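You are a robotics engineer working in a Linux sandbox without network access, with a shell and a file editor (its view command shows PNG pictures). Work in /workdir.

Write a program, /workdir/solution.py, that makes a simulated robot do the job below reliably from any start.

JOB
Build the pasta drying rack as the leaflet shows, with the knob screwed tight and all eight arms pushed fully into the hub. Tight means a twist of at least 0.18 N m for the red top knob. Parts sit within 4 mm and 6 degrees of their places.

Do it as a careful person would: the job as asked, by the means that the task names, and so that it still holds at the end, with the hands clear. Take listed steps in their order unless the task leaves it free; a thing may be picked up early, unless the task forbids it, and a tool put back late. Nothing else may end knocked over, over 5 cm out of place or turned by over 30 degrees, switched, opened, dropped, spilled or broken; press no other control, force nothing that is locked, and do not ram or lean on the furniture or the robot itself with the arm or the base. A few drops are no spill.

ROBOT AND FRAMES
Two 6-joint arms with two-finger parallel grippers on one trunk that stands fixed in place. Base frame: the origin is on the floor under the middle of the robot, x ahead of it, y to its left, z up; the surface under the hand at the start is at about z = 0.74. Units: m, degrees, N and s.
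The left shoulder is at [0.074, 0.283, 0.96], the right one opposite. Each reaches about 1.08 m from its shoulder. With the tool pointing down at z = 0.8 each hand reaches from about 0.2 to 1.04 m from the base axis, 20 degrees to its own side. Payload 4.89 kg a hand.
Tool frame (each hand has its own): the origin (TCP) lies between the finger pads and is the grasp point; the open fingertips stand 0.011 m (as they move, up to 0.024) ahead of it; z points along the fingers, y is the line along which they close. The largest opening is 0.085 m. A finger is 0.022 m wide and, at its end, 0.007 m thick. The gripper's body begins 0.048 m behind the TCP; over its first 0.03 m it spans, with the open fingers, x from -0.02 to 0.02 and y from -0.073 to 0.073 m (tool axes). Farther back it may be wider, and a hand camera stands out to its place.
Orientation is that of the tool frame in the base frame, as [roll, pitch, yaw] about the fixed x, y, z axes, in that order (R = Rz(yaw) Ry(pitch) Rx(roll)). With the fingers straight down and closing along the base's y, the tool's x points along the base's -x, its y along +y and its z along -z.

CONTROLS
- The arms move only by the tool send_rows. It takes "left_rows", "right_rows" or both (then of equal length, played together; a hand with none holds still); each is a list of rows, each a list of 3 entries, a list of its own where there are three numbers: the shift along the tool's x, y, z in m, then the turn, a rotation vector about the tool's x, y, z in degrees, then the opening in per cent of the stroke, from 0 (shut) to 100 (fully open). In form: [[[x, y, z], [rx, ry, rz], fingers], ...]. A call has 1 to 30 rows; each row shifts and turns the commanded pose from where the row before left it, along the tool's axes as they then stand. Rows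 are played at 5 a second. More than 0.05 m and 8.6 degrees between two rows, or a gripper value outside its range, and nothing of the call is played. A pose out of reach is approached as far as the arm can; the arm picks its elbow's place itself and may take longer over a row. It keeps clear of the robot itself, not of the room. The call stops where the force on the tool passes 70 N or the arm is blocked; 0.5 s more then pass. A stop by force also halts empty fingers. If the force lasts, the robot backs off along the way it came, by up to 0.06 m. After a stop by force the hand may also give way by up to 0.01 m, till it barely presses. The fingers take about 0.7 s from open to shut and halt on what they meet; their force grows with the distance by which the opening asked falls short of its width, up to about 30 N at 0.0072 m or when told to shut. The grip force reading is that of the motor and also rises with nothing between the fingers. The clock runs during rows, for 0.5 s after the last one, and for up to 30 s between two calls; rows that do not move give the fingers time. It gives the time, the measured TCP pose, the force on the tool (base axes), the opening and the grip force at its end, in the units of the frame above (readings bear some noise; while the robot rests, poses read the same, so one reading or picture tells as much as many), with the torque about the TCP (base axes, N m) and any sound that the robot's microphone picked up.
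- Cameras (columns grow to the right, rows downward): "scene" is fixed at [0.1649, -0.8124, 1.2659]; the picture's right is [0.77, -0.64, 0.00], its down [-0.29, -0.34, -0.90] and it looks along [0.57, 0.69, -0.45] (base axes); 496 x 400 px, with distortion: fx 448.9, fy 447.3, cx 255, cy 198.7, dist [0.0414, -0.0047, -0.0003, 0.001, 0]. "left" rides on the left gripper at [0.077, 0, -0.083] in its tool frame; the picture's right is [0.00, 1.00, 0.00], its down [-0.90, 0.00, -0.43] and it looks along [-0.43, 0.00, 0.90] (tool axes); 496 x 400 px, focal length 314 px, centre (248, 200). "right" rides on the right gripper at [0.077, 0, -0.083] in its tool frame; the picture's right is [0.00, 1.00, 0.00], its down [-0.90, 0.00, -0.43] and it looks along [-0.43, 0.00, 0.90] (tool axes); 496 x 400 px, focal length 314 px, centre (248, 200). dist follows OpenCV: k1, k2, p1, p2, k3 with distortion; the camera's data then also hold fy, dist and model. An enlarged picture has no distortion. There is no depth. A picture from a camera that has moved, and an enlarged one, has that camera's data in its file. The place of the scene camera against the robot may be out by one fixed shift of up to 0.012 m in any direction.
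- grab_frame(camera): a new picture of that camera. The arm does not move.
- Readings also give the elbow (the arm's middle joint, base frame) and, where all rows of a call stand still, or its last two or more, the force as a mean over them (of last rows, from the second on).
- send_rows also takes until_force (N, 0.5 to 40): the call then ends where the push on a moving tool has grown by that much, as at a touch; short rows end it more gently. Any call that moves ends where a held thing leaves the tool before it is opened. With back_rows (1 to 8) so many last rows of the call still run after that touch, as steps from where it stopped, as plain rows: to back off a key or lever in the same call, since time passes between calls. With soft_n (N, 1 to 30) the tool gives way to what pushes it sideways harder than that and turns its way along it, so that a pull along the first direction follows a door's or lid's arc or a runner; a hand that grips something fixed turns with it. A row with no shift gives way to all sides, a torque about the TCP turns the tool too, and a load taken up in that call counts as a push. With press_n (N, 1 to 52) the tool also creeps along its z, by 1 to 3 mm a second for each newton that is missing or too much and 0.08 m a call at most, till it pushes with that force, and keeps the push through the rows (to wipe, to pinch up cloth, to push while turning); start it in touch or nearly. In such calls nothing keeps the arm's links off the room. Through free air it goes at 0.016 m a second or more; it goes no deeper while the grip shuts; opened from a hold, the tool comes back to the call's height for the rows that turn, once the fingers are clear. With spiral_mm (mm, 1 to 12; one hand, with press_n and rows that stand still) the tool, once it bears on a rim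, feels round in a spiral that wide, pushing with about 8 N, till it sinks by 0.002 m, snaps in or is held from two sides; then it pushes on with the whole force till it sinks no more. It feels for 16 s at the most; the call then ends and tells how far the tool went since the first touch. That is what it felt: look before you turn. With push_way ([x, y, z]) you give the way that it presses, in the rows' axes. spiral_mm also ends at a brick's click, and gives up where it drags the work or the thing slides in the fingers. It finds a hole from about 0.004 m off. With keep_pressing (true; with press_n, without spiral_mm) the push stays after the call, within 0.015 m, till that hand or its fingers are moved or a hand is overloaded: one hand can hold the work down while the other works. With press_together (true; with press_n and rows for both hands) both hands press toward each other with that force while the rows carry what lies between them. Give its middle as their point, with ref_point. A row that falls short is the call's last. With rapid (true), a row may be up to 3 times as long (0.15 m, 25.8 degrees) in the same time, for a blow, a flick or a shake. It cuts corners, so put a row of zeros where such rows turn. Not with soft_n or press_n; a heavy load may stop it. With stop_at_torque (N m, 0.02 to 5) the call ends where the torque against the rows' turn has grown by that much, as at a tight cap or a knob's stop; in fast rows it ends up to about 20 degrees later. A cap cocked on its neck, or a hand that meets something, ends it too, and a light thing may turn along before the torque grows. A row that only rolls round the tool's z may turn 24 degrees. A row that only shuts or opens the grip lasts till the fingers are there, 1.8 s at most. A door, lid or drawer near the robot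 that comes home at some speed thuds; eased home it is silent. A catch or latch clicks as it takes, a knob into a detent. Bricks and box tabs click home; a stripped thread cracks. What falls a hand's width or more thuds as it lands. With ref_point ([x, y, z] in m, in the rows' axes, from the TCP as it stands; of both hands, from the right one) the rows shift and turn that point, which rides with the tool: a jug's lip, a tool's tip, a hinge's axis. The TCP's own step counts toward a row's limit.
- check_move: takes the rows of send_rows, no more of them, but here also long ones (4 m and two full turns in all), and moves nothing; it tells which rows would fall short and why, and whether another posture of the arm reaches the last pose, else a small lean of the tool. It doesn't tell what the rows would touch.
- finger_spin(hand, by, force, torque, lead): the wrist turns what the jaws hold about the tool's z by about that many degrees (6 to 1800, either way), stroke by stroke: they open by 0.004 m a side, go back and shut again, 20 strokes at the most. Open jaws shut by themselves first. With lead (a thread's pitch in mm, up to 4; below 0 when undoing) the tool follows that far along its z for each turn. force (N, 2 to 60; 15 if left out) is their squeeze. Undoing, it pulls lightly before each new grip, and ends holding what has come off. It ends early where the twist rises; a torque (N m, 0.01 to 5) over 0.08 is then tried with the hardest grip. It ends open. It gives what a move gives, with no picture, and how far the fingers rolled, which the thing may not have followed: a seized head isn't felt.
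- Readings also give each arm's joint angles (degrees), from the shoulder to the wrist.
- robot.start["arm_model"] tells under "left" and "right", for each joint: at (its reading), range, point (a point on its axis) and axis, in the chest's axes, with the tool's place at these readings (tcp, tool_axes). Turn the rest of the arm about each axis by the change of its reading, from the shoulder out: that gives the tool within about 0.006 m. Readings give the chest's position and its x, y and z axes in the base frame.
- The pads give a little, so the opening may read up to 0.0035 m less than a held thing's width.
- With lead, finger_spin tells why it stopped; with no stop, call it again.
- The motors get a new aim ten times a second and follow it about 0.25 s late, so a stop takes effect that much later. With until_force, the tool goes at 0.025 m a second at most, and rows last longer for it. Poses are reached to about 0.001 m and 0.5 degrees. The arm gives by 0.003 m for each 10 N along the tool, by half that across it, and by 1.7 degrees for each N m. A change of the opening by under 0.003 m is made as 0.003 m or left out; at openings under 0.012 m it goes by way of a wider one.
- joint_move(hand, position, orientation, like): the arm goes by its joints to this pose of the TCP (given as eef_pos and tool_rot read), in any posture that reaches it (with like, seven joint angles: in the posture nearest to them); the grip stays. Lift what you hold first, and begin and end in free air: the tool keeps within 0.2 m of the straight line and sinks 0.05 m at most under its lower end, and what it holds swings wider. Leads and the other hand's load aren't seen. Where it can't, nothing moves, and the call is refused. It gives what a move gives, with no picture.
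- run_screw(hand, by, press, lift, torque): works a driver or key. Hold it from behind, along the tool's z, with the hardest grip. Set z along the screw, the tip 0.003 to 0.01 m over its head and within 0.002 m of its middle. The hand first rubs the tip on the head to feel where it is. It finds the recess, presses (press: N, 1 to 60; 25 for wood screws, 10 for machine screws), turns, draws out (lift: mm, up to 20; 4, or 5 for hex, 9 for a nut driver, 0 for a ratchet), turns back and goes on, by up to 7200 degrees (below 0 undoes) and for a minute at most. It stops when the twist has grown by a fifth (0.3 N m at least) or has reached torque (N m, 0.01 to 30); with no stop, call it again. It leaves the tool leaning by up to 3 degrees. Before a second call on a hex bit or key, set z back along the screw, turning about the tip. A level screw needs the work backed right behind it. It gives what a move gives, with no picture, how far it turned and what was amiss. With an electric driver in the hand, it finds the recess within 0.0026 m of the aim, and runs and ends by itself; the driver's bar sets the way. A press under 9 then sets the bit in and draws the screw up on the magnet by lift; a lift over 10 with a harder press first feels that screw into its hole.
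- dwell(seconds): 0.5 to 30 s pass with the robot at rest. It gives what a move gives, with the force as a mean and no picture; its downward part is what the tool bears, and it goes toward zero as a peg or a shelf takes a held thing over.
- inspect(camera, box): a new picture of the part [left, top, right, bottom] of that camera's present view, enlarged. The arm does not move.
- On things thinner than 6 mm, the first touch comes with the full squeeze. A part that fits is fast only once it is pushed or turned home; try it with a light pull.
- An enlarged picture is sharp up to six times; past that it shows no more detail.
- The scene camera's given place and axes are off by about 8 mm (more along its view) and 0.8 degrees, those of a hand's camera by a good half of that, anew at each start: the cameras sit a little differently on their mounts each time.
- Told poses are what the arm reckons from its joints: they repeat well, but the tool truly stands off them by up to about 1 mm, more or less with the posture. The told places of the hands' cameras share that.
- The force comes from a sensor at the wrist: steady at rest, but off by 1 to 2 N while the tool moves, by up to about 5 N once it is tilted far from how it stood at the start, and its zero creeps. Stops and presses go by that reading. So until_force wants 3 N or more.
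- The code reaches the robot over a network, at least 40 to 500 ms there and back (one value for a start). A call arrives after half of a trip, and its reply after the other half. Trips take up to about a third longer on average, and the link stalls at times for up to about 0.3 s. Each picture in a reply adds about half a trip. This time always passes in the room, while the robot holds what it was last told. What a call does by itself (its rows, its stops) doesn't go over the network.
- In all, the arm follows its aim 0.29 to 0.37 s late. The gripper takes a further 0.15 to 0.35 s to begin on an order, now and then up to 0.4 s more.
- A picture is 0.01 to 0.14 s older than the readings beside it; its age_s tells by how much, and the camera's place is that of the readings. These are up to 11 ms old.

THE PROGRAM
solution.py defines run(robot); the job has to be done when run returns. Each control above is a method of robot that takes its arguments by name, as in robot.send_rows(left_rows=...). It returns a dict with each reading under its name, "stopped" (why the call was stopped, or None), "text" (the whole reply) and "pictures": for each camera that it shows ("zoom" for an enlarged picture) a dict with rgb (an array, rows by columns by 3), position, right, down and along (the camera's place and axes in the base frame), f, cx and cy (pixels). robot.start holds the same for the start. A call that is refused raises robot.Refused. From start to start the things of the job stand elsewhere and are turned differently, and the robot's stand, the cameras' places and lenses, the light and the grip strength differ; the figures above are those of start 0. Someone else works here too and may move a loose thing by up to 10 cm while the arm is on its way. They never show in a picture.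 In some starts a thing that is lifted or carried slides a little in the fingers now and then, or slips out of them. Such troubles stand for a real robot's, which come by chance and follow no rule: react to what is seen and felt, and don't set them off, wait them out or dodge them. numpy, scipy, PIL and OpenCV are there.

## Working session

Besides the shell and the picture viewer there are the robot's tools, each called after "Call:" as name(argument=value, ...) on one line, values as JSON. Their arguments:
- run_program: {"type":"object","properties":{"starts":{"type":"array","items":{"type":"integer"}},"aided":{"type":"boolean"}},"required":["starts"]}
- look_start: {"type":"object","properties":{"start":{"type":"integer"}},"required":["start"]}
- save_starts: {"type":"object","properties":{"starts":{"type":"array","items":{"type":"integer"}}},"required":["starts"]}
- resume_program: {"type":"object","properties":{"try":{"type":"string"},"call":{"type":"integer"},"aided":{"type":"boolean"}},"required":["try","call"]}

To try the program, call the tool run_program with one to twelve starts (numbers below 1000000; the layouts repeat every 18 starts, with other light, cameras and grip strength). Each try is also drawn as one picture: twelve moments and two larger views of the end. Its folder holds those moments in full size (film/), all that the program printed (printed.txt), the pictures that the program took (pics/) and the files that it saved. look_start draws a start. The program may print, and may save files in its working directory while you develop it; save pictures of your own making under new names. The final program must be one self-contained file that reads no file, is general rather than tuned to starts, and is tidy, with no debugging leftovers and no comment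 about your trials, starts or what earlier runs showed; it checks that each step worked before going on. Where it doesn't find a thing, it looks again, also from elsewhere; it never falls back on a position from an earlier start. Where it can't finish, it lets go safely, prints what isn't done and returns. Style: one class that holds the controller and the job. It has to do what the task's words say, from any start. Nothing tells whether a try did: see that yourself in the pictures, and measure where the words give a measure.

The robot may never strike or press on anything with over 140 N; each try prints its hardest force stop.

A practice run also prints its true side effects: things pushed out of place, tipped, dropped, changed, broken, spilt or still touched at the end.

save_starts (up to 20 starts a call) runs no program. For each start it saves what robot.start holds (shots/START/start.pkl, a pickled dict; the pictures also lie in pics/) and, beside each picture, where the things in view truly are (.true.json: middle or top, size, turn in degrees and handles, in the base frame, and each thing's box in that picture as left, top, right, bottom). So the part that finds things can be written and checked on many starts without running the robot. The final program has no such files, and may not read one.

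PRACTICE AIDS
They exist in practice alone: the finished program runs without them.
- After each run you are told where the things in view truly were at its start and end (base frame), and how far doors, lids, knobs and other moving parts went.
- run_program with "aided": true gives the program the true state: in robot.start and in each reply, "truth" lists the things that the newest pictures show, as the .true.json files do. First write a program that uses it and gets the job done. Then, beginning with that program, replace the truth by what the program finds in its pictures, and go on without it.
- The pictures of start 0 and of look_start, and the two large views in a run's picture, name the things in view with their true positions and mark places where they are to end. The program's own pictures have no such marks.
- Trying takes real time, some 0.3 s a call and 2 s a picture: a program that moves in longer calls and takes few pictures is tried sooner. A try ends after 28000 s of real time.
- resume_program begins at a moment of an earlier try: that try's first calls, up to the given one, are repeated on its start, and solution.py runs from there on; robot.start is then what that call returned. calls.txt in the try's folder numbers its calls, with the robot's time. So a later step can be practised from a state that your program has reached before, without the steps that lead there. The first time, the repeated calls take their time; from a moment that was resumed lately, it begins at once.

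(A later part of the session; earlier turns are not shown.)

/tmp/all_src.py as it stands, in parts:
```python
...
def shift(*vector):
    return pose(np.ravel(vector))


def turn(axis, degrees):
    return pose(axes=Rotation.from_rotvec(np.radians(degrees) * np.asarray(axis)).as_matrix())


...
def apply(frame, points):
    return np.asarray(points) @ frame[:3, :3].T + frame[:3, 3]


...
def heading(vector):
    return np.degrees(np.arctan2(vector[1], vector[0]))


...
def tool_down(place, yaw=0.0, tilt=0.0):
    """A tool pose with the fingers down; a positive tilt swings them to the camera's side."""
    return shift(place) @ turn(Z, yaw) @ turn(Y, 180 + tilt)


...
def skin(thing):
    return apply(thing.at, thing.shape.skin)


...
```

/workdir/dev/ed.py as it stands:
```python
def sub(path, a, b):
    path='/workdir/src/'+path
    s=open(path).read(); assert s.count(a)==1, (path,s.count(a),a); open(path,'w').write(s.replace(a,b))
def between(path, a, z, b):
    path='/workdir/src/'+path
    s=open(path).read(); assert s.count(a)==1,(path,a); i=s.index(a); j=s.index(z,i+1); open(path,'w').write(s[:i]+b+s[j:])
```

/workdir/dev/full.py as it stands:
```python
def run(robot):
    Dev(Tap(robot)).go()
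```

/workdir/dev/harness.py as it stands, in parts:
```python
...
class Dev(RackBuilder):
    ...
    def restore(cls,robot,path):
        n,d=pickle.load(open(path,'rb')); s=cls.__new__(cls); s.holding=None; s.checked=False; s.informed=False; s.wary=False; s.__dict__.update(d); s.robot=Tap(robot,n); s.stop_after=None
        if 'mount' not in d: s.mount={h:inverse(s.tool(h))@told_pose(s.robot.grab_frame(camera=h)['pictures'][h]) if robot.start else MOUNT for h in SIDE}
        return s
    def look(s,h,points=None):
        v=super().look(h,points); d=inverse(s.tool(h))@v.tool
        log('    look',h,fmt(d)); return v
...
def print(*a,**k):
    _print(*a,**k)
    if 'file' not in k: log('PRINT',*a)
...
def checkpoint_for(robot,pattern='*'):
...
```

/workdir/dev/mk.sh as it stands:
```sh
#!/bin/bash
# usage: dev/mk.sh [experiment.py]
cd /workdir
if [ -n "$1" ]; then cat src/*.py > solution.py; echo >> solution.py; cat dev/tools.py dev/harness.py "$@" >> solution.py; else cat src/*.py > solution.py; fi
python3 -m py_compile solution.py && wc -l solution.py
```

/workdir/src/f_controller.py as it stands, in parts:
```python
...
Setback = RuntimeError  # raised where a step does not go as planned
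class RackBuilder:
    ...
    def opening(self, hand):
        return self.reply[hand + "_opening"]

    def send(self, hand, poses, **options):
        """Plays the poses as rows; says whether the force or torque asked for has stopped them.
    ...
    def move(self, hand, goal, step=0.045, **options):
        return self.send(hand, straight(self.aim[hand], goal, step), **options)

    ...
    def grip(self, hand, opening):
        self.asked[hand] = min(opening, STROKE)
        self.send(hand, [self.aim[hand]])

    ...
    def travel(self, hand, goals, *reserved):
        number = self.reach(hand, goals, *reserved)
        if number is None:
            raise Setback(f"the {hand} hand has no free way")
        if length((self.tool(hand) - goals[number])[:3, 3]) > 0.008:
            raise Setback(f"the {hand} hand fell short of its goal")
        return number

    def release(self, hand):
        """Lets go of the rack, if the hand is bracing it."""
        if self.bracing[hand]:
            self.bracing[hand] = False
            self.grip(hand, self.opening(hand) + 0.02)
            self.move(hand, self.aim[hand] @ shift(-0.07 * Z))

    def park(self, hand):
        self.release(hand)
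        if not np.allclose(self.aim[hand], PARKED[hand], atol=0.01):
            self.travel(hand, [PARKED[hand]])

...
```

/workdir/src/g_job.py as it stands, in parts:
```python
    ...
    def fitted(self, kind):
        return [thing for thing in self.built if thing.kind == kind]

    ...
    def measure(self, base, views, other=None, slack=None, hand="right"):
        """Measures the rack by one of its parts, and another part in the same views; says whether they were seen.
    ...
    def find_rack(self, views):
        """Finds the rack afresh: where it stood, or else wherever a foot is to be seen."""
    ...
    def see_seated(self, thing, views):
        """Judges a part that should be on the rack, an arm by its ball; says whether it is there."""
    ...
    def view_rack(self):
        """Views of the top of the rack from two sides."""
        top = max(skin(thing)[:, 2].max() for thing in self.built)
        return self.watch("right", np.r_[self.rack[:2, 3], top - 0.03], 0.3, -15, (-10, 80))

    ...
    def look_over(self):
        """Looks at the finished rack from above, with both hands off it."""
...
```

Call:
resume_program(try="036_start59", call=486, aided=true)

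```text
start 59: the program ran to its end; ended at 1524 s after 97 calls; force stops 0; side effects: none; picture: runs/044_start59/film.png
truly, at the start (base frame, m): lower rack foot middle [0.75, -0.147, 0.754], turned -92.0 degrees; upper rack foot middle [0.925, -0.496, 0.754], turned -10.0 degrees; turned rack post middle [0.611, -0.351, 0.757], turned 155.0 degrees; red rack hub middle [0.81, -0.48, 0.754], turned 43.0 degrees; wooden collar middle [0.854, -0.123, 0.746], turned -31.0 degrees; drying arm middle [0.612, 0.317, 0.746], turned 91.0 degrees; drying arm middle [0.716, 0.396, 0.746], turned 178.0 degrees; drying arm middle [0.725, 0.298, 0.761], turned 180.0 degrees; drying arm middle [0.725, 0.266, 0.761], turned 180.0 degrees; drying arm middle [0.645, -0.063, 0.746], turned 49.0 degrees; drying arm middle [0.849, 0.155, 0.746], turned 72.0 degrees; drying arm middle [0.615, 0.17, 0.746], turned 55.0 degrees; drying arm middle [0.842, -0.11, 0.757], turned -52.0 degrees; red top knob middle [0.887, -0.296, 0.755], turned -169.0 degrees
truly, at the end (base frame, m): lower rack foot middle [0.67, -0.086, 0.754], turned -40.0 degrees; upper rack foot middle [0.67, -0.086, 0.754], turned 140.0 degrees; turned rack post middle [0.67, -0.086, 0.881], turned -132.0 degrees; red rack hub middle [0.67, -0.086, 0.982], turned -135.0 degrees; wooden collar middle [0.67, -0.086, 1.002], turned 72.0 degrees; drying arm middle [0.729, -0.026, 0.981], turned 45.0 degrees; drying arm middle [0.669, -0.002, 0.981], turned 90.0 degrees; drying arm middle [0.753, -0.085, 0.982], turned 1.0 degrees; drying arm middle [0.73, -0.144, 0.981], turned -44.0 degrees; drying arm middle [0.586, -0.086, 0.981], turned -179.0 degrees; drying arm middle [0.671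, -0.169, 0.981], turned -89.0 degrees; drying arm middle [0.611, -0.145, 0.981], turned -135.0 degrees; drying arm middle [0.611, -0.027, 0.981], turned 135.0 degrees; red top knob middle [0.67, -0.086, 1.023], turned -52.0 degrees
Setback: not all the arms are home.
Setback: not all the arms are home.
The rack is built.
t 1523.5 calls 583
```

Call:
resume_program(try="036_start61", call=553, aided=true)

```text
start 61: the program ran to its end; ended at 1321 s after 69 calls; force stops 0; side effects: none; picture: runs/045_start61/film.png
truly, at the start (base frame, m): lower rack foot middle [0.872, 0.036, 0.754], turned -74.0 degrees; upper rack foot middle [0.82, -0.163, 0.754], turned -34.0 degrees; turned rack post middle [0.777, -0.051, 0.766], turned -164.0 degrees; red rack hub middle [0.678, -0.473, 0.754], turned 87.0 degrees; wooden collar middle [0.658, -0.04, 0.746], turned 82.0 degrees; drying arm middle [0.678, 0.453, 0.746], turned -167.0 degrees; drying arm middle [0.599, 0.344, 0.746], turned -35.0 degrees; drying arm middle [0.725, 0.298, 0.761], turned 180.0 degrees; drying arm middle [0.725, 0.266, 0.761], turned 180.0 degrees; drying arm middle [0.604, 0.098, 0.746], turned -113.0 degrees; drying arm middle [0.774, -0.016, 0.746], turned 87.0 degrees; drying arm middle [0.725, 0.17, 0.761], turned 180.0 degrees; drying arm middle [0.867, 0.171, 0.746], turned 134.0 degrees; red top knob middle [0.704, -0.399, 0.755], turned 20.0 degrees
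truly, at the end (base frame, m): lower rack foot middle [0.711, -0.237, 0.754], turned -42.0 degrees; upper rack foot middle [0.711, -0.237, 0.754], turned -42.0 degrees; turned rack post middle [0.711, -0.237, 0.881], turned -43.0 degrees; red rack hub middle [0.711, -0.237, 0.982], turned -135.0 degrees; wooden collar middle [0.711, -0.237, 1.002], turned -175.0 degrees; drying arm middle [0.627, -0.238, 0.981], turned -180.0 degrees; drying arm middle [0.711, -0.153, 0.981], turned 90.0 degrees; drying arm middle [0.77, -0.178, 0.982], turned 45.0 degrees; drying arm middle [0.794, -0.237, 0.981], turned 0.0 degrees; drying arm middle [0.652, -0.296, 0.981], turned -135.0 degrees; drying arm middle [0.651, -0.178, 0.981], turned 135.0 degrees; drying arm middle [0.711, -0.321, 0.981], turned -90.0 degrees; drying arm middle [0.77, -0.296, 0.981], turned -44.0 degrees; red top knob middle [0.711, -0.237, 1.023], turned 144.0 degrees
Setback: no arm is to be seen.
The rack is built.
t 1320.7 calls 622
```

```bash
cd /workdir && grep -v "look \|\] t=" runs/044_start59/log.txt | cut -c1-170 | sed -n 20,140p
```

```text
CHECKPOINT 539 call 539 t 1420.9
  [546] rack right rack:0.69/1576
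  [546] seated right ball:0.39/18
  [546] seated right ball:0.52/21
  [546] judge  arm:0.00/0 err[ 2.3  0.9 -0.5] -1.6
  [546] seated right ball:0.84/31
  [546] judge  arm:0.00/0 err[ 0.3  1.6 -0.5] 0.2
  [546] seated right ball:0.83/18
  [546] judge  arm:0.00/0 err[-0.6  1.7 -0.2] 0.2
  [546] seated right ball:0.76/38
  [546] judge  arm:0.00/0 err[-0.5  2.   0. ] 0.3
  [546] seated right ball:0.50/32
  [546] judge  arm:0.00/0 err[-0.5  1.8 -0.3] -0.2
  [546] seated right ball:0.57/30
  [546] judge  arm:0.00/0 err[ 1.   3.1 -1.2] 3.0
  [546] seated right ball:0.69/35
  [546] judge  arm:0.00/0 err[ 0.1  0.8 -1. ] -0.1
PRINT Setback: not all the arms are home.
  FREE HANDS
  [556] rack right rack:0.68/1250
  [560] rack right rack:0.62/2551
  [560] seated right ball:0.56/45
  [560] judge  arm:0.00/0 err[-1.1  1.1  0.1] 0.5
  [560] seated right ball:0.55/58
  [560] judge  arm:0.00/0 err[-1.6 -0.2  0.4] -0.6
  [560] stock left tray:0.64/679 block:0.91/128
  [564] rack right rack:0.66/1571
  [564] seated right ball:0.50/20
  [564] judge  arm:0.00/0 err[-0.6  1.5 -0.9] 0.5
  [564] seated right ball:0.67/21
  [564] judge  arm:0.00/0 err[ 2.4  1.2 -0.9] -1.8
  [564] seated right ball:0.76/29
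  [564] judge  arm:0.00/0 err[ 0.3  1.6 -0.6] 0.1
  [564] seated right ball:0.78/18
  [564] judge  arm:0.00/0 err[-0.5  1.9 -0.6] -0.1
  [564] seated right ball:0.74/38
  [564] judge  arm:0.00/0 err[-0.6  2.  -0.1] 0.1
  [564] seated right ball:0.47/32
  [564] judge  arm:0.00/0 err[-0.1  2.2 -1.1] 0.2
  [564] seated right ball:0.57/30
  [564] judge  arm:0.00/0 err[ 1.4  3.3 -1.6] 3.4
  [564] seated right ball:0.69/35
  [564] judge  arm:0.00/0 err[ 0.2  0.8 -1.4] -0.0
PRINT Setback: not all the arms are home.
  FREE HANDS
  [574] rack right rack:0.69/1369
  [578] rack right rack:0.65/2812
  [578] seated right ball:0.54/50
  [578] judge  arm:0.00/0 err[-1.6 -0.3  0.1] -0.9
  [578] stock left tray:0.68/640
  [582] rack right rack:0.76/1574
  [582] seated right ball:0.50/20
  [582] judge  arm:0.00/0 err[-0.5  1.4 -0.6] 0.3
  [582] seated right ball:0.67/21
  [582] judge  arm:0.00/0 err[ 2.2  1.  -0.7] -1.3
  [582] seated right ball:0.85/26
  [582] judge  arm:0.00/0 err[ 0.3  1.5 -0.7] 0.5
  [582] seated right ball:0.83/18
  [582] judge  arm:0.00/0 err[-0.5  1.8 -0.4] 0.2
  [582] seated right ball:0.82/38
  [582] judge  arm:0.00/0 err[-0.5  2.1 -0.3] 0.1
  [582] seated right ball:0.53/32
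  [582] judge  arm:0.00/0 err[-0.4  2.2 -1.1] -0.3
  [582] seated right ball:0.60/30
  [582] judge  arm:0.00/0 err[ 0.1  2.  -0.7] 1.3
  [582] seated right ball:0.77/35
  [582] judge  arm:0.00/0 err[ 0.2  0.4 -0.8] -0.6
CHECKPOINT 582 call 582 t 1518.5
  FREE HANDS
PRINT The rack is built.
PRINT t 1523.5 calls 583
```

```bash
cd /workdir && ls runs/044_start59/*546*; python3 - <<'EOF'
import cv2,glob,numpy as np
fs=sorted(glob.glob('/workdir/runs/044_start59/v546*rack.jpg'))+sorted(glob.glob('/workdir/runs/044_start59/pics/*right.png'))[-2:-1]
ims=[cv2.resize(cv2.imread(f),(992,800)) for f in fs]
cv2.imwrite('m.png',np.hstack(ims))
EOF
```

```text
runs/044_start59/v546_1seated.jpg
runs/044_start59/v546_3rack.jpg
runs/044_start59/v546_3seated.jpg
runs/044_start59/v546_4seated.jpg
runs/044_start59/v546_5seated.jpg
runs/044_start59/v546_7seated.jpg
runs/044_start59/v546_9seated.jpg
```

View /workdir/m.png

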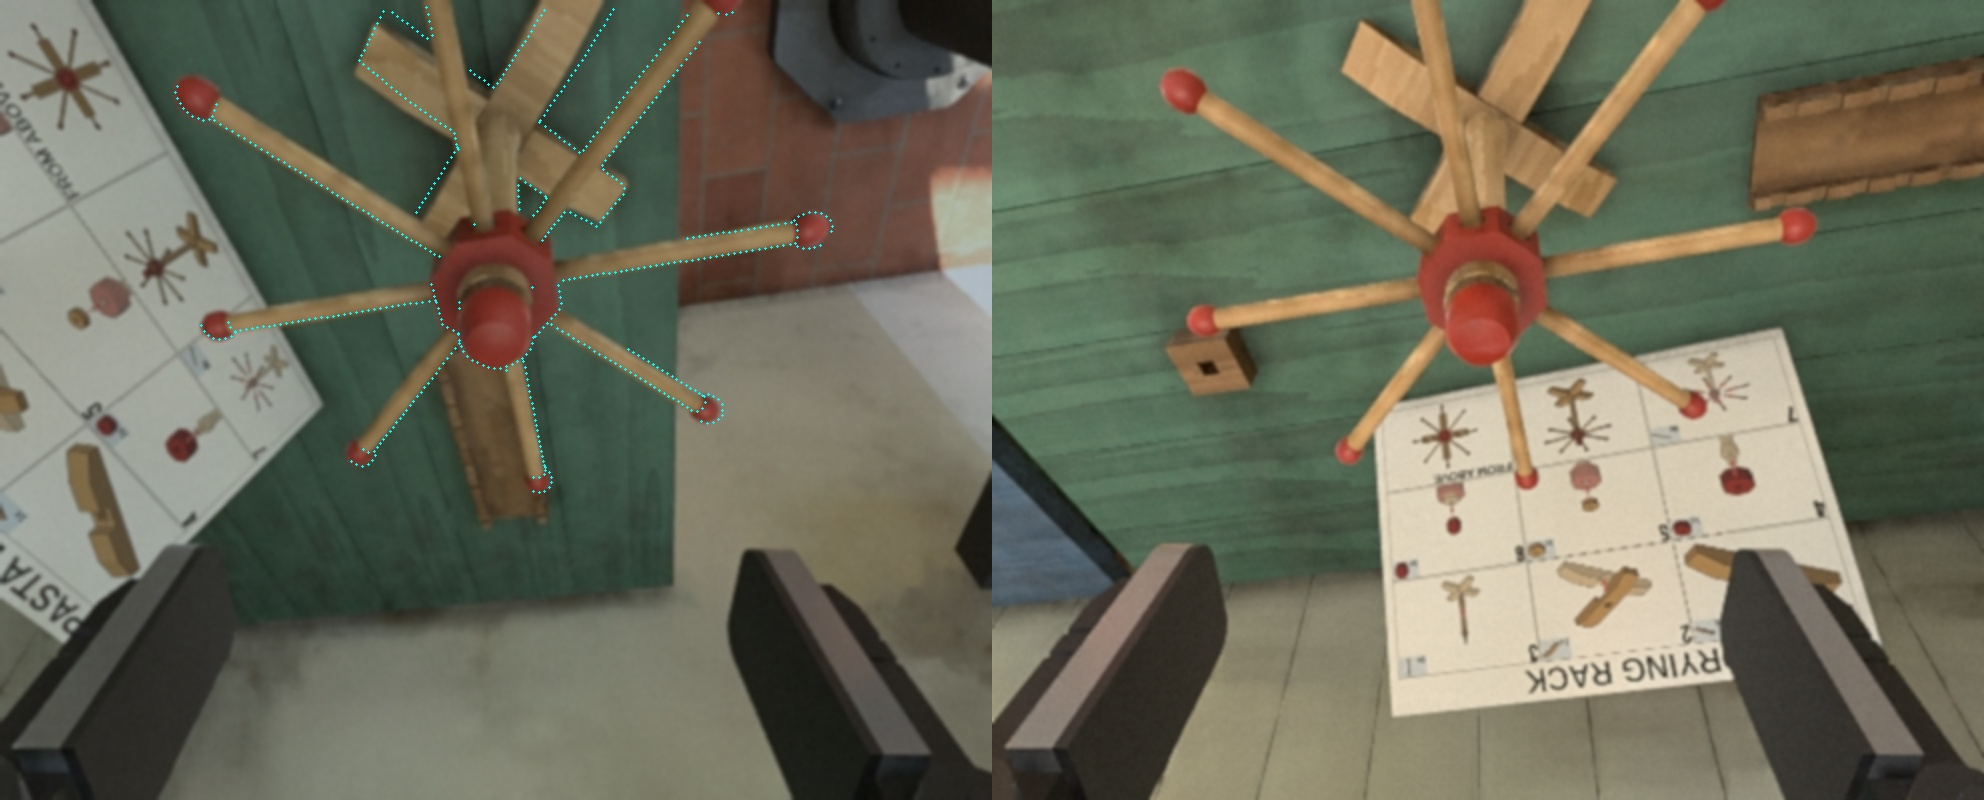

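```bash
cd /workdir && python3 - <<'EOF'
exec(open('dev/ed.py').read())
between('g_job.py','    def look_over(self):','    # ------------------------------------------------------------ the whole job','''    def look_over(self):
        """Looks at the finished rack with both hands off it; an arm that is in doubt will be gone over again."""
        self.release("right")
        self.park("left")
        views = self.view_rack()
        if not views:
            raise Setback("there is no free view of the rack")
        self.find_rack(views)
        for arm in self.fitted("arm"):
            arm.home = self.see_seated(arm, views) and arm.home
        self.checked = True

''')
EOF
cat > dev/_x.py <<'EOF'
def run(robot):
    b=Dev.restore(robot,checkpoint_for(robot,'0[3-9]*'))
    knob=b.fitted('knob')[0]
    arm=min(b.fitted('arm'),key=lambda a:abs(heading(a.at[:3,2])-90))
    tool=tool_down(apply(knob.at,0.029*Z),60); b.asked['right']=0.05
    b.travel('right',[shift(0.05*Z)@tool]); b.measure(b.fitted('hub')[0],[b.look('right',skin(b.fitted('hub')[0]))])
    tool=tool_down(apply(knob.at,0.029*Z),60)
    g=tool_down(apply(arm.at,0.11*Z)+0.012*Z,heading(arm.at[:3,2])-180,-30); b.asked['left']=0.03
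    b.travel('left',[g@shift(-0.05*Z)]); b.move('left',g,until_force=5); b.grip('left',0)
    b.move('right',tool,until_force=6); b.grip('right',0)
    def yaws():
        b.robot.grab_frame(camera='right'); return [(q['name'][:7],q['yaw']) for q in b.robot.truth if 'knob' in q['name'] or 'hub' in q['name']]
    print(b.opening('left'),b.opening('right'),yaws(),b.reply['right_torque'])
    for k in range(9):
        s=b.aim['right']; b.send('right',[s@turn(Z,0.5),s@turn(Z,1.0)])
        print(k+1,np.round(b.reply['right_torque'],3)[2],yaws())
        if abs(b.reply['right_torque'][2])>0.26: break
    b.grip('right',0.05); b.grip('left',0.03); print(yaws())
EOF
dev/mk.sh dev/_x.py
```

```text
2124 solution.py
```

Call:
resume_program(try="044_start59", call=582, aided=true)

```text
start 59: the program ran to its end; ended at 1552 s after 23 calls; force stops 0; side effects: none; picture: runs/046_start59/film.png
truly, at the start (base frame, m): lower rack foot middle [0.75, -0.147, 0.754], turned -92.0 degrees; upper rack foot middle [0.925, -0.496, 0.754], turned -10.0 degrees; turned rack post middle [0.611, -0.351, 0.757], turned 155.0 degrees; red rack hub middle [0.81, -0.48, 0.754], turned 43.0 degrees; wooden collar middle [0.854, -0.123, 0.746], turned -31.0 degrees; drying arm middle [0.612, 0.317, 0.746], turned 91.0 degrees; drying arm middle [0.716, 0.396, 0.746], turned 178.0 degrees; drying arm middle [0.725, 0.298, 0.761], turned 180.0 degrees; drying arm middle [0.725, 0.266, 0.761], turned 180.0 degrees; drying arm middle [0.645, -0.063, 0.746], turned 49.0 degrees; drying arm middle [0.849, 0.155, 0.746], turned 72.0 degrees; drying arm middle [0.615, 0.17, 0.746], turned 55.0 degrees; drying arm middle [0.842, -0.11, 0.757], turned -52.0 degrees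; red top knob middle [0.887, -0.296, 0.755], turned -169.0 degrees
truly, at the end (base frame, m): lower rack foot middle [0.67, -0.086, 0.754], turned -42.0 degrees; upper rack foot middle [0.669, -0.086, 0.754], turned 139.0 degrees; turned rack post middle [0.669, -0.086, 0.881], turned -134.0 degrees; red rack hub middle [0.669, -0.086, 0.982], turned -136.0 degrees; wooden collar middle [0.67, -0.086, 1.002], turned 70.0 degrees; drying arm middle [0.73, -0.028, 0.981], turned 44.0 degrees; drying arm middle [0.669, -0.002, 0.981], turned 91.0 degrees; drying arm middle [0.753, -0.087, 0.982], turned -1.0 degrees; drying arm middle [0.727, -0.146, 0.981], turned -46.0 degrees; drying arm middle [0.586, -0.084, 0.981], turned 179.0 degrees; drying arm middle [0.668, -0.169, 0.981], turned -91.0 degrees; drying arm middle [0.609, -0.143, 0.981], turned -136.0 degrees; drying arm middle [0.612, -0.025, 0.981], turned 134.0 degrees; red top knob middle [0.669, -0.086, 1.023], turned -54.0 degrees; leaflet middle [1.017, -0.039, 0.873], turned -85.0 degrees
0.0096 0.0312 [('red rac', -135.0), ('red top', -52.0)] [-0.03, 0.05, 0.05]
1 0.19 [('red rac', -136.0), ('red top', -53.0)]
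2 0.22 [('red rac', -136.0), ('red top', -53.0)]
3 0.21 [('red rac', -137.0), ('red top', -54.0)]
4 0.24 [('red rac', -137.0), ('red top', -54.0)]
5 0.23 [('red rac', -137.0), ('red top', -54.0)]
6 0.28 [('red rac', -137.0), ('red top', -55.0)]
[('red rac', -136.0), ('red top', -54.0)]
```

```bash
cd /workdir && dev/mk.sh dev/full.py
```

```text
2108 solution.py
```

Call:
run_program(starts=[62,63,64,65,66,67,68,69,70,71], aided=true)

```text
start 62: the program ran to its end; ended at 1053 s after 511 calls; force stops 0; side effects: none; picture: runs/047_start62/film.png
truly, at the start (base frame, m): lower rack foot middle [0.709, -0.014, 0.754], turned -86.0 degrees; upper rack foot middle [0.97, -0.435, 0.754], turned 102.0 degrees; turned rack post middle [0.844, -0.171, 0.757], turned -150.0 degrees; red rack hub middle [0.567, -0.22, 0.754], turned 133.0 degrees; wooden collar middle [0.774, -0.166, 0.746], turned -26.0 degrees; drying arm middle [0.675, 0.362, 0.761], turned 180.0 degrees; drying arm middle [0.575, 0.268, 0.746], turned -84.0 degrees; drying arm middle [0.675, 0.298, 0.761], turned 180.0 degrees; drying arm middle [0.675, 0.266, 0.761], turned 180.0 degrees; drying arm middle [0.791, -0.005, 0.746], turned 106.0 degrees; drying arm middle [0.588, 0.119, 0.746], turned 55.0 degrees; drying arm middle [0.702, 0.447, 0.746], turned -162.0 degrees; drying arm middle [0.533, -0.009, 0.746], turned -137.0 degrees; red top knob middle [0.68, -0.353, 0.755], turned 25.0 degrees
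truly, at the end (base frame, m): lower rack foot middle [0.635, -0.113, 0.754], turned -41.0 degrees; upper rack foot middle [0.635, -0.113, 0.754], turned 139.0 degrees; turned rack post middle [0.635, -0.113, 0.881], turned -133.0 degrees; red rack hub middle [0.635, -0.113, 0.982], turned -135.0 degrees; wooden collar middle [0.635, -0.113, 1.002], turned 99.0 degrees; drying arm middle [0.634, -0.029, 0.982], turned 90.0 degrees; drying arm middle [0.718, -0.112, 0.98], turned 0.0 degrees; drying arm middle [0.694, -0.054, 0.982], turned 45.0 degrees; drying arm middle [0.635, -0.196, 0.982], turned -90.0 degrees; drying arm middle [0.551, -0.113, 0.981], turned -180.0 degrees; drying arm middle [0.575, -0.054, 0.981], turned 135.0 degrees; drying arm middle [0.694, -0.172, 0.98], turned -45.0 degrees; drying arm middle [0.576, -0.172, 0.981], turned -135.0 degrees; red top knob middle [0.635, -0.113, 1.023], turned 139.0 degrees
The rack is built.
t 1053.4 calls 511

start 63: the program ran to its end; ended at 1237 s after 627 calls; force stops 0; side effects: none; picture: runs/047_start63/film.png
truly, at the start (base frame, m): lower rack foot middle [0.897, -0.186, 0.754], turned -104.0 degrees; upper rack foot middle [0.645, -0.172, 0.754], turned 30.0 degrees; turned rack post middle [0.573, -0.504, 0.756], turned 23.0 degrees; red rack hub middle [0.773, -0.316, 0.754], turned -174.0 degrees; wooden collar middle [0.584, -0.435, 0.746], turned -14.0 degrees; drying arm middle [0.646, 0.425, 0.746], turned -64.0 degrees; drying arm middle [0.773, 0.398, 0.75], turned 35.0 degrees; drying arm middle [0.725, 0.298, 0.761], turned -180.0 degrees; drying arm middle [0.725, 0.266, 0.761], turned -180.0 degrees; drying arm middle [0.808, 0.019, 0.746],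 turned -117.0 degrees; drying arm middle [0.854, 0.149, 0.746], turned -9.0 degrees; drying arm middle [0.729, 0.086, 0.75], turned -104.0 degrees; drying arm middle [0.596, 0.145, 0.746], turned -71.0 degrees; red top knob middle [0.687, -0.471, 0.755], turned -22.0 degrees
truly, at the end (base frame, m): lower rack foot middle [0.684, -0.167, 0.754], turned -87.0 degrees; upper rack foot middle [0.684, -0.167, 0.754], turned -87.0 degrees; turned rack post middle [0.683, -0.167, 0.881], turned -177.0 degrees; red rack hub middle [0.683, -0.167, 0.982], turned -90.0 degrees; wooden collar middle [0.683, -0.167, 1.002], turned 91.0 degrees; drying arm middle [0.683, -0.083, 0.982], turned 90.0 degrees; drying arm middle [0.742, -0.107, 0.98], turned 46.0 degrees; drying arm middle [0.767, -0.167, 0.982], turned 0.0 degrees; drying arm middle [0.742, -0.226, 0.982], turned -45.0 degrees; drying arm middle [0.6, -0.167, 0.981], turned -180.0 degrees; drying arm middle [0.684, -0.25, 0.98], turned -89.0 degrees; drying arm middle [0.624, -0.108, 0.981], turned 135.0 degrees; drying arm middle [0.624, -0.226, 0.981], turned -135.0 degrees; red top knob middle [0.683, -0.167, 1.023], turned 78.0 degrees
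The rack is built.
t 1237.0 calls 627

start 64: the program ran to its end; ended at 1202 s after 537 calls; force stops 0; side effects: none; picture: runs/047_start64/film.png
truly, at the start (base frame, m): lower rack foot middle [0.77, 0.05, 0.754], turned -90.0 degrees; upper rack foot middle [0.645, -0.095, 0.754], turned -143.0 degrees; turned rack post middle [0.832, -0.371, 0.757], turned 97.0 degrees; red rack hub middle [0.854, -0.198, 0.754], turned -10.0 degrees; wooden collar middle [0.769, -0.126, 0.746], turned 100.0 degrees; drying arm middle [0.785, 0.511, 0.746], turned 152.0 degrees; drying arm middle [0.725, 0.43, 0.761], turned 180.0 degrees; drying arm middle [0.665, 0.147, 0.746], turned -79.0 degrees; drying arm middle [0.844, 0.103, 0.746], turned -107.0 degrees; drying arm middle [0.592, 0.225, 0.746], turned -113.0 degrees; drying arm middle [0.66, 0.368, 0.757], turned 176.0 degrees; drying arm middle [0.725, 0.27, 0.761], turned 180.0 degrees; drying arm middle [0.725, 0.238, 0.761], turned 180.0 degrees; red top knob middle [0.637, -0.42, 0.755], turned 143.0 degrees
truly, at the end (base frame, m): lower rack foot middle [0.668, -0.234, 0.754], turned -42.0 degrees; upper rack foot middle [0.668, -0.234, 0.754], turned 138.0 degrees; turned rack post middle [0.668, -0.234, 0.881], turned -133.0 degrees; red rack hub middle [0.668, -0.234, 0.982], turned 135.0 degrees; wooden collar middle [0.669, -0.234, 1.002], turned -154.0 degrees; drying arm middle [0.609, -0.175, 0.981], turned 135.0 degrees; drying arm middle [0.667, -0.151, 0.981], turned 91.0 degrees; drying arm middle [0.585, -0.233, 0.981], turned 179.0 degrees; drying arm middle [0.608, -0.293, 0.98], turned -136.0 degrees; drying arm middle [0.668, -0.318, 0.981], turned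 -90.0 degrees; drying arm middle [0.727, -0.175, 0.981], turned 45.0 degrees; drying arm middle [0.752, -0.234, 0.98], turned 0.0 degrees; drying arm middle [0.727, -0.293, 0.98], turned -45.0 degrees; red top knob middle [0.668, -0.234, 1.023], turned -85.0 degrees
The rack is built.
t 1201.8 calls 537

start 65: the program ran to its end; ended at 1342 s after 602 calls; force stops 0; side effects: none; picture: runs/047_start65/film.png
truly, at the start (base frame, m): lower rack foot middle [0.688, -0.081, 0.754], turned 81.0 degrees; upper rack foot middle [0.819, -0.311, 0.754], turned -93.0 degrees; turned rack post middle [0.735, -0.447, 0.757], turned -165.0 degrees; red rack hub middle [0.62, -0.325, 0.754], turned 135.0 degrees; wooden collar middle [0.817, -0.135, 0.746], turned 160.0 degrees; drying arm middle [0.695, 0.404, 0.746], turned 54.0 degrees; drying arm middle [0.62, 0.295, 0.746], turned 88.0 degrees; drying arm middle [0.725, 0.298, 0.761], turned 180.0 degrees; drying arm middle [0.826, -0.008, 0.746], turned 65.0 degrees; drying arm middle [0.725, 0.234, 0.761], turned 180.0 degrees; drying arm middle [0.725, 0.202, 0.761], turned 180.0 degrees; drying arm middle [0.814, -0.136, 0.757], turned 147.0 degrees; drying arm middle [0.854, 0.183, 0.746], turned -116.0 degrees; red top knob middle [0.795, -0.217, 0.755], turned -114.0 degrees
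truly, at the end (base frame, m): lower rack foot middle [0.677, -0.139, 0.754], turned 95.0 degrees; upper rack foot middle [0.677, -0.139, 0.754], turned -85.0 degrees; turned rack post middle [0.677, -0.139, 0.881], turned 93.0 degrees; red rack hub middle [0.677, -0.139, 0.982], turned -180.0 degrees; wooden collar middle [0.677, -0.138, 1.002], turned -94.0 degrees; drying arm middle [0.618, -0.198, 0.981], turned -135.0 degrees; drying arm middle [0.735, -0.078, 0.981], turned 46.0 degrees; drying arm middle [0.676, -0.055, 0.982], turned 90.0 degrees; drying arm middle [0.618, -0.08, 0.981], turned 135.0 degrees; drying arm middle [0.76, -0.138, 0.981], turned 1.0 degrees; drying arm middle [0.677, -0.222, 0.981], turned -90.0 degrees; drying arm middle [0.593, -0.14, 0.981], turned -179.0 degrees; drying arm middle [0.737, -0.197, 0.981], turned -44.0 degrees; red top knob middle [0.677, -0.139, 1.023], turned -33.0 degrees
Setback: the post is not where it was.
Setback: the arm does not go into the hub.
The rack is built.
t 1342.1 calls 602

start 66: the program ran to its end; ended at 1183 s after 569 calls; force stops 0; side effects: none; picture: runs/047_start66/film.png
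truly, at the start (base frame, m): lower rack foot middle [0.674, 0.006, 0.754], turned 170.0 degrees; upper rack foot middle [0.854, -0.233, 0.754], turned -53.0 degrees; turned rack post middle [0.887, -0.387, 0.757], turned -49.0 degrees; red rack hub middle [0.657, -0.138, 0.754], turned -4.0 degrees; wooden collar middle [0.614, -0.346, 0.746], turned 153.0 degrees; drying arm middle [0.841, 0.244, 0.746], turned -82.0 degrees; drying arm middle [0.613, 0.435, 0.746], turned -18.0 degrees; drying arm middle [0.725, 0.348, 0.761], turned 180.0 degrees; drying arm middle [0.789, 0.473, 0.746], turned 113.0 degrees; drying arm middle [0.725, 0.284, 0.761], turned 180.0 degrees; drying arm middle [0.602, 0.285, 0.746], turned -103.0 degrees; drying arm middle [0.702, 0.106, 0.746], turned 176.0 degrees; drying arm middle [0.725, 0.188, 0.761], turned 180.0 degrees; red top knob middle [0.594, -0.226, 0.755], turned 61.0 degrees
truly, at the end (base frame, m): lower rack foot middle [0.706, -0.113, 0.754], turned -177.0 degrees; upper rack foot middle [0.706, -0.113, 0.754], turned 3.0 degrees; turned rack post middle [0.706, -0.113, 0.881], turned 91.0 degrees; red rack hub middle [0.706, -0.113, 0.982], turned 0.0 degrees; wooden collar middle [0.706, -0.113, 1.002], turned -113.0 degrees; drying arm middle [0.647, -0.172, 0.981], turned -135.0 degrees; drying arm middle [0.706, -0.03, 0.982], turned 90.0 degrees; drying arm middle [0.79, -0.114, 0.982], turned -1.0 degrees; drying arm middle [0.765, -0.054, 0.982], turned 45.0 degrees; drying arm middle [0.706, -0.197, 0.982], turned -90.0 degrees; drying arm middle [0.765, -0.173, 0.981], turned -45.0 degrees; drying arm middle [0.647, -0.054, 0.981], turned 135.0 degrees; drying arm middle [0.623, -0.113, 0.981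], turned 180.0 degrees; red top knob middle [0.706, -0.113, 1.023], turned 130.0 degrees
Setback: the upper foot is not between the fingers.
Setback: the right hand has lost what it held.
The rack is built.
t 1183.4 calls 569

start 67: the program ran to its end; ended at 1100 s after 472 calls; force stops 0; side effects: none; picture: runs/047_start67/film.png
truly, at the start (base frame, m): lower rack foot middle [0.758, 0.107, 0.754], turned 93.0 degrees; upper rack foot middle [0.686, -0.437, 0.754], turned 106.0 degrees; turned rack post middle [0.674, -0.1, 0.757], turned -73.0 degrees; red rack hub middle [0.658, -0.232, 0.754], turned -36.0 degrees; wooden collar middle [0.885, -0.151, 0.746], turned 2.0 degrees; drying arm middle [0.659, 0.526, 0.746], turned 12.0 degrees; drying arm middle [0.725, 0.43, 0.761], turned -180.0 degrees; drying arm middle [0.824, 0.369, 0.746], turned 84.0 degrees; drying arm middle [0.574, 0.232, 0.746], turned -79.0 degrees; drying arm middle [0.82, 0.127, 0.746], turned 85.0 degrees; drying arm middle [0.725, 0.302, 0.761], turned -180.0 degrees; drying arm middle [0.725, 0.27, 0.761], turned -180.0 degrees; drying arm middle [0.695, -0.037, 0.746], turned -2.0 degrees; red top knob middle [0.748, -0.231, 0.755], turned 158.0 degrees
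truly, at the end (base frame, m): lower rack foot middle [0.711, -0.073, 0.754], turned 140.0 degrees; upper rack foot middle [0.711, -0.073, 0.754], turned 140.0 degrees; turned rack post middle [0.711, -0.073, 0.881], turned -131.0 degrees; red rack hub middle [0.711, -0.073, 0.982], turned 45.0 degrees; wooden collar middle [0.711, -0.073, 1.002], turned 106.0 degrees; drying arm middle [0.769, -0.013, 0.981], turned 46.0 degrees; drying arm middle [0.709, 0.01, 0.98], turned 91.0 degrees; drying arm middle [0.794, -0.072, 0.981], turned 1.0 degrees; drying arm middle [0.653, -0.134, 0.981], turned -133.0 degrees; drying arm middle [0.651, -0.015, 0.981], turned 136.0 degrees; drying arm middle [0.771, -0.131, 0.98], turned -44.0 degrees; drying arm middle [0.713, -0.158, 0.98], turned -88.0 degrees; drying arm middle [0.627, -0.074, 0.981], turned -179.0 degrees; red top knob middle [0.711, -0.073, 1.023], turned -59.0 degrees
The rack is built.
t 1099.7 calls 472

start 68: the program ran to its end; ended at 1232 s after 564 calls; force stops 0; side effects: none; picture: runs/047_start68/film.png
truly, at the start (base frame, m): lower rack foot middle [0.748, -0.009, 0.754], turned -93.0 degrees; upper rack foot middle [0.676, -0.256, 0.754], turned 82.0 degrees; turned rack post middle [0.653, -0.523, 0.757], turned -93.0 degrees; red rack hub middle [0.842, -0.232, 0.754], turned -90.0 degrees; wooden collar middle [0.597, -0.179, 0.746], turned -143.0 degrees; drying arm middle [0.614, 0.289, 0.746], turned -104.0 degrees; drying arm middle [0.749, 0.446, 0.746], turned 56.0 degrees; drying arm middle [0.725, 0.298, 0.761], turned 180.0 degrees; drying arm middle [0.725, 0.266, 0.761], turned 180.0 degrees; drying arm middle [0.864, 0.062, 0.746], turned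 57.0 degrees; drying arm middle [0.626, 0.076, 0.746], turned 113.0 degrees; drying arm middle [0.725, 0.17, 0.761], turned 180.0 degrees; drying arm middle [0.629, -0.111, 0.746], turned 88.0 degrees; red top knob middle [0.916, -0.374, 0.755], turned 79.0 degrees
truly, at the end (base frame, m): lower rack foot middle [0.739, -0.127, 0.754], turned -42.0 degrees; upper rack foot middle [0.739, -0.127, 0.754], turned 138.0 degrees; turned rack post middle [0.739, -0.126, 0.881], turned -132.0 degrees; red rack hub middle [0.739, -0.126, 0.982], turned 45.0 degrees; wooden collar middle [0.739, -0.126, 1.002], turned -38.0 degrees; drying arm middle [0.798, -0.067, 0.98], turned 45.0 degrees; drying arm middle [0.739, -0.043, 0.983], turned 90.0 degrees; drying arm middle [0.822, -0.127, 0.981], turned 0.0 degrees; drying arm middle [0.68, -0.186, 0.981], turned -134.0 degrees; drying arm middle [0.68, -0.067, 0.981], turned 135.0 degrees; drying arm middle [0.655, -0.127, 0.981], turned -179.0 degrees; drying arm middle [0.797, -0.186, 0.981], turned -46.0 degrees; red top knob middle [0.739, -0.126, 1.023], turned -157.0 degrees
Setback: the right hand has lost what it held.
Setback: the left hand has lost what it held.
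The rack is built.
t 1232.2 calls 564

start 69: the program ran to its end; ended at 1001 s after 476 calls; force stops 0; side effects: none; picture: runs/047_start69/film.png
truly, at the start (base frame, m): lower rack foot middle [0.67, -0.05, 0.754], turned -90.0 degrees; upper rack foot middle [0.549, -0.06, 0.754], turned 34.0 degrees; turned rack post middle [0.682, -0.205, 0.757], turned -110.0 degrees; red rack hub middle [0.718, -0.287, 0.754], turned -28.0 degrees; wooden collar middle [0.769, -0.085, 0.746], turned 103.0 degrees; drying arm middle [0.625, 0.362, 0.761], turned -180.0 degrees; drying arm middle [0.625, 0.411, 0.746], turned -166.0 degrees; drying arm middle [0.625, 0.298, 0.761], turned -180.0 degrees; drying arm middle [0.625, 0.266, 0.761], turned -180.0 degrees; drying arm middle [0.625, 0.234, 0.761], turned -180.0 degrees; drying arm middle [0.625, 0.202, 0.761], turned -180.0 degrees; drying arm middle [0.744, 0.062, 0.746], turned -108.0 degrees; drying arm middle [0.503, 0.196, 0.746], turned -81.0 degrees; red top knob middle [0.538, -0.311, 0.755], turned -157.0 degrees; leaflet middle [0.99, -0.142, 0.873], turned -88.0 degrees
truly, at the end (base frame, m): lower rack foot middle [0.632, -0.137, 0.754], turned -41.0 degrees; upper rack foot middle [0.632, -0.137, 0.754], turned -41.0 degrees; turned rack post middle [0.632, -0.137, 0.881], turned -133.0 degrees; red rack hub middle [0.632, -0.137, 0.982], turned 135.0 degrees; wooden collar middle [0.631, -0.137, 1.002], turned -127.0 degrees; drying arm middle [0.69, -0.078, 0.981], turned 46.0 degrees; drying arm middle [0.631, -0.054, 0.982], turned 90.0 degrees; drying arm middle [0.715, -0.136, 0.981], turned 1.0 degrees; drying arm middle [0.692, -0.195, 0.981], turned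 -44.0 degrees; drying arm middle [0.633, -0.221, 0.982], turned -89.0 degrees; drying arm middle [0.548, -0.138, 0.981], turned -180.0 degrees; drying arm middle [0.572, -0.078, 0.981], turned 135.0 degrees; drying arm middle [0.574, -0.197, 0.981], turned -134.0 degrees; red top knob middle [0.632, -0.137, 1.023], turned -50.0 degrees
The rack is built.
t 1000.5 calls 476

start 70: the program ran to its end; ended at 2024 s after 980 calls; force stops 0; side effects: none; picture: runs/047_start70/film.png
truly, at the start (base frame, m): lower rack foot middle [0.778, -0.026, 0.754], turned -97.0 degrees; upper rack foot middle [0.771, -0.203, 0.754], turned -73.0 degrees; turned rack post middle [0.69, -0.43, 0.757], turned 177.0 degrees; red rack hub middle [0.629, -0.365, 0.754], turned -101.0 degrees; wooden collar middle [0.586, -0.064, 0.746], turned 170.0 degrees; drying arm middle [0.725, 0.362, 0.761], turned 180.0 degrees; drying arm middle [0.71, 0.428, 0.746], turned 4.0 degrees; drying arm middle [0.591, 0.191, 0.746], turned -56.0 degrees; drying arm middle [0.725, 0.266, 0.761], turned 180.0 degrees; drying arm middle [0.725, 0.234, 0.761], turned 180.0 degrees; drying arm middle [0.603, 0.083, 0.746], turned -20.0 degrees; drying arm middle [0.687, -0.056, 0.746], turned 69.0 degrees; drying arm middle [0.866, 0.068, 0.746], turned -78.0 degrees; red top knob middle [0.625, -0.452, 0.755], turned 45.0 degrees
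truly, at the end (base frame, m): lower rack foot middle [0.719, -0.212, 0.754], turned -44.0 degrees; upper rack foot middle [0.719, -0.212, 0.754], turned -44.0 degrees; turned rack post middle [0.719, -0.212, 0.881], turned -134.0 degrees; red rack hub middle [0.719, -0.212, 0.982], turned 45.0 degrees; wooden collar middle [0.718, -0.212, 1.002], turned -58.0 degrees; drying arm middle [0.718, -0.129, 0.981], turned 91.0 degrees; drying arm middle [0.719, -0.296, 0.981], turned -90.0 degrees; drying arm middle [0.66, -0.271, 0.981], turned -135.0 degrees; drying arm middle [0.778, -0.153, 0.982], turned 45.0 degrees; drying arm middle [0.802, -0.213, 0.981], turned 0.0 degrees; drying arm middle [0.659, -0.153, 0.981], turned 135.0 degrees; drying arm middle [0.778, -0.271, 0.981], turned -45.0 degrees; drying arm middle [0.635, -0.213, 0.981], turned -180.0 degrees; red top knob middle [0.719, -0.212, 1.023], turned -169.0 degrees
Setback: the right hand has lost what it held.
Setback: the post does not go home.
Setback: the left hand has lost what it held.
Setback: the left hand has lost what it held.
Setback: the left hand has lost what it held.
Setback: the arm is not between the fingers.
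Setback: the arm is not between the fingers.
Setback: the arm is not to be seen in the hub.
Setback: the hub is not where it should be.
The rack is built.
t 2023.8 calls 980

start 71: the program ran to its end; ended at 1068 s after 496 calls; force stops 0; side effects: none; picture: runs/047_start71/film.png
truly, at the start (base frame, m): lower rack foot middle [0.724, -0.065, 0.754], turned 137.0 degrees; upper rack foot middle [0.542, -0.492, 0.754], turned 151.0 degrees; turned rack post middle [0.716, -0.449, 0.757], turned 45.0 degrees; red rack hub middle [0.496, -0.18, 0.754], turned -152.0 degrees; wooden collar middle [0.484, -0.102, 0.746], turned 43.0 degrees; drying arm middle [0.721, 0.254, 0.746], turned -95.0 degrees; drying arm middle [0.566, 0.453, 0.746], turned -113.0 degrees; drying arm middle [0.625, 0.298, 0.761], turned 180.0 degrees; drying arm middle [0.625, 0.266, 0.761], turned 180.0 degrees; drying arm middle [0.49, 0.039, 0.746], turned 111.0 degrees; drying arm middle [0.625, 0.202, 0.761], turned 180.0 degrees; drying arm middle [0.625, 0.17, 0.761], turned 180.0 degrees; drying arm middle [0.579, -0.024, 0.746], turned -78.0 degrees; red top knob middle [0.681, -0.224, 0.755], turned 112.0 degrees; leaflet middle [0.978, 0.057, 0.873], turned -91.0 degrees
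truly, at the end (base frame, m): lower rack foot middle [0.688, -0.084, 0.754], turned -176.0 degrees; upper rack foot middle [0.688, -0.084, 0.754], turned -176.0 degrees; turned rack post middle [0.688, -0.084, 0.881], turned -178.0 degrees; red rack hub middle [0.688, -0.084, 0.982], turned -90.0 degrees; wooden collar middle [0.688, -0.084, 1.002], turned 142.0 degrees; drying arm middle [0.689, -0.168, 0.981], turned -89.0 degrees; drying arm middle [0.687, 0.0, 0.982], turned 91.0 degrees; drying arm middle [0.772, -0.083, 0.982], turned 0.0 degrees; drying arm middle [0.748, -0.143, 0.98], turned -44.0 degrees; drying arm middle [0.628, -0.026, 0.982], turned 136.0 degrees; drying arm middle [0.63, -0.144, 0.982], turned -134.0 degrees; drying arm middle [0.605, -0.084, 0.981], turned -180.0 degrees; drying arm middle [0.747, -0.024, 0.981], turned 46.0 degrees; red top knob middle [0.688, -0.084, 1.023], turned 158.0 degrees
The rack is built.
t 1067.7 calls 496
```

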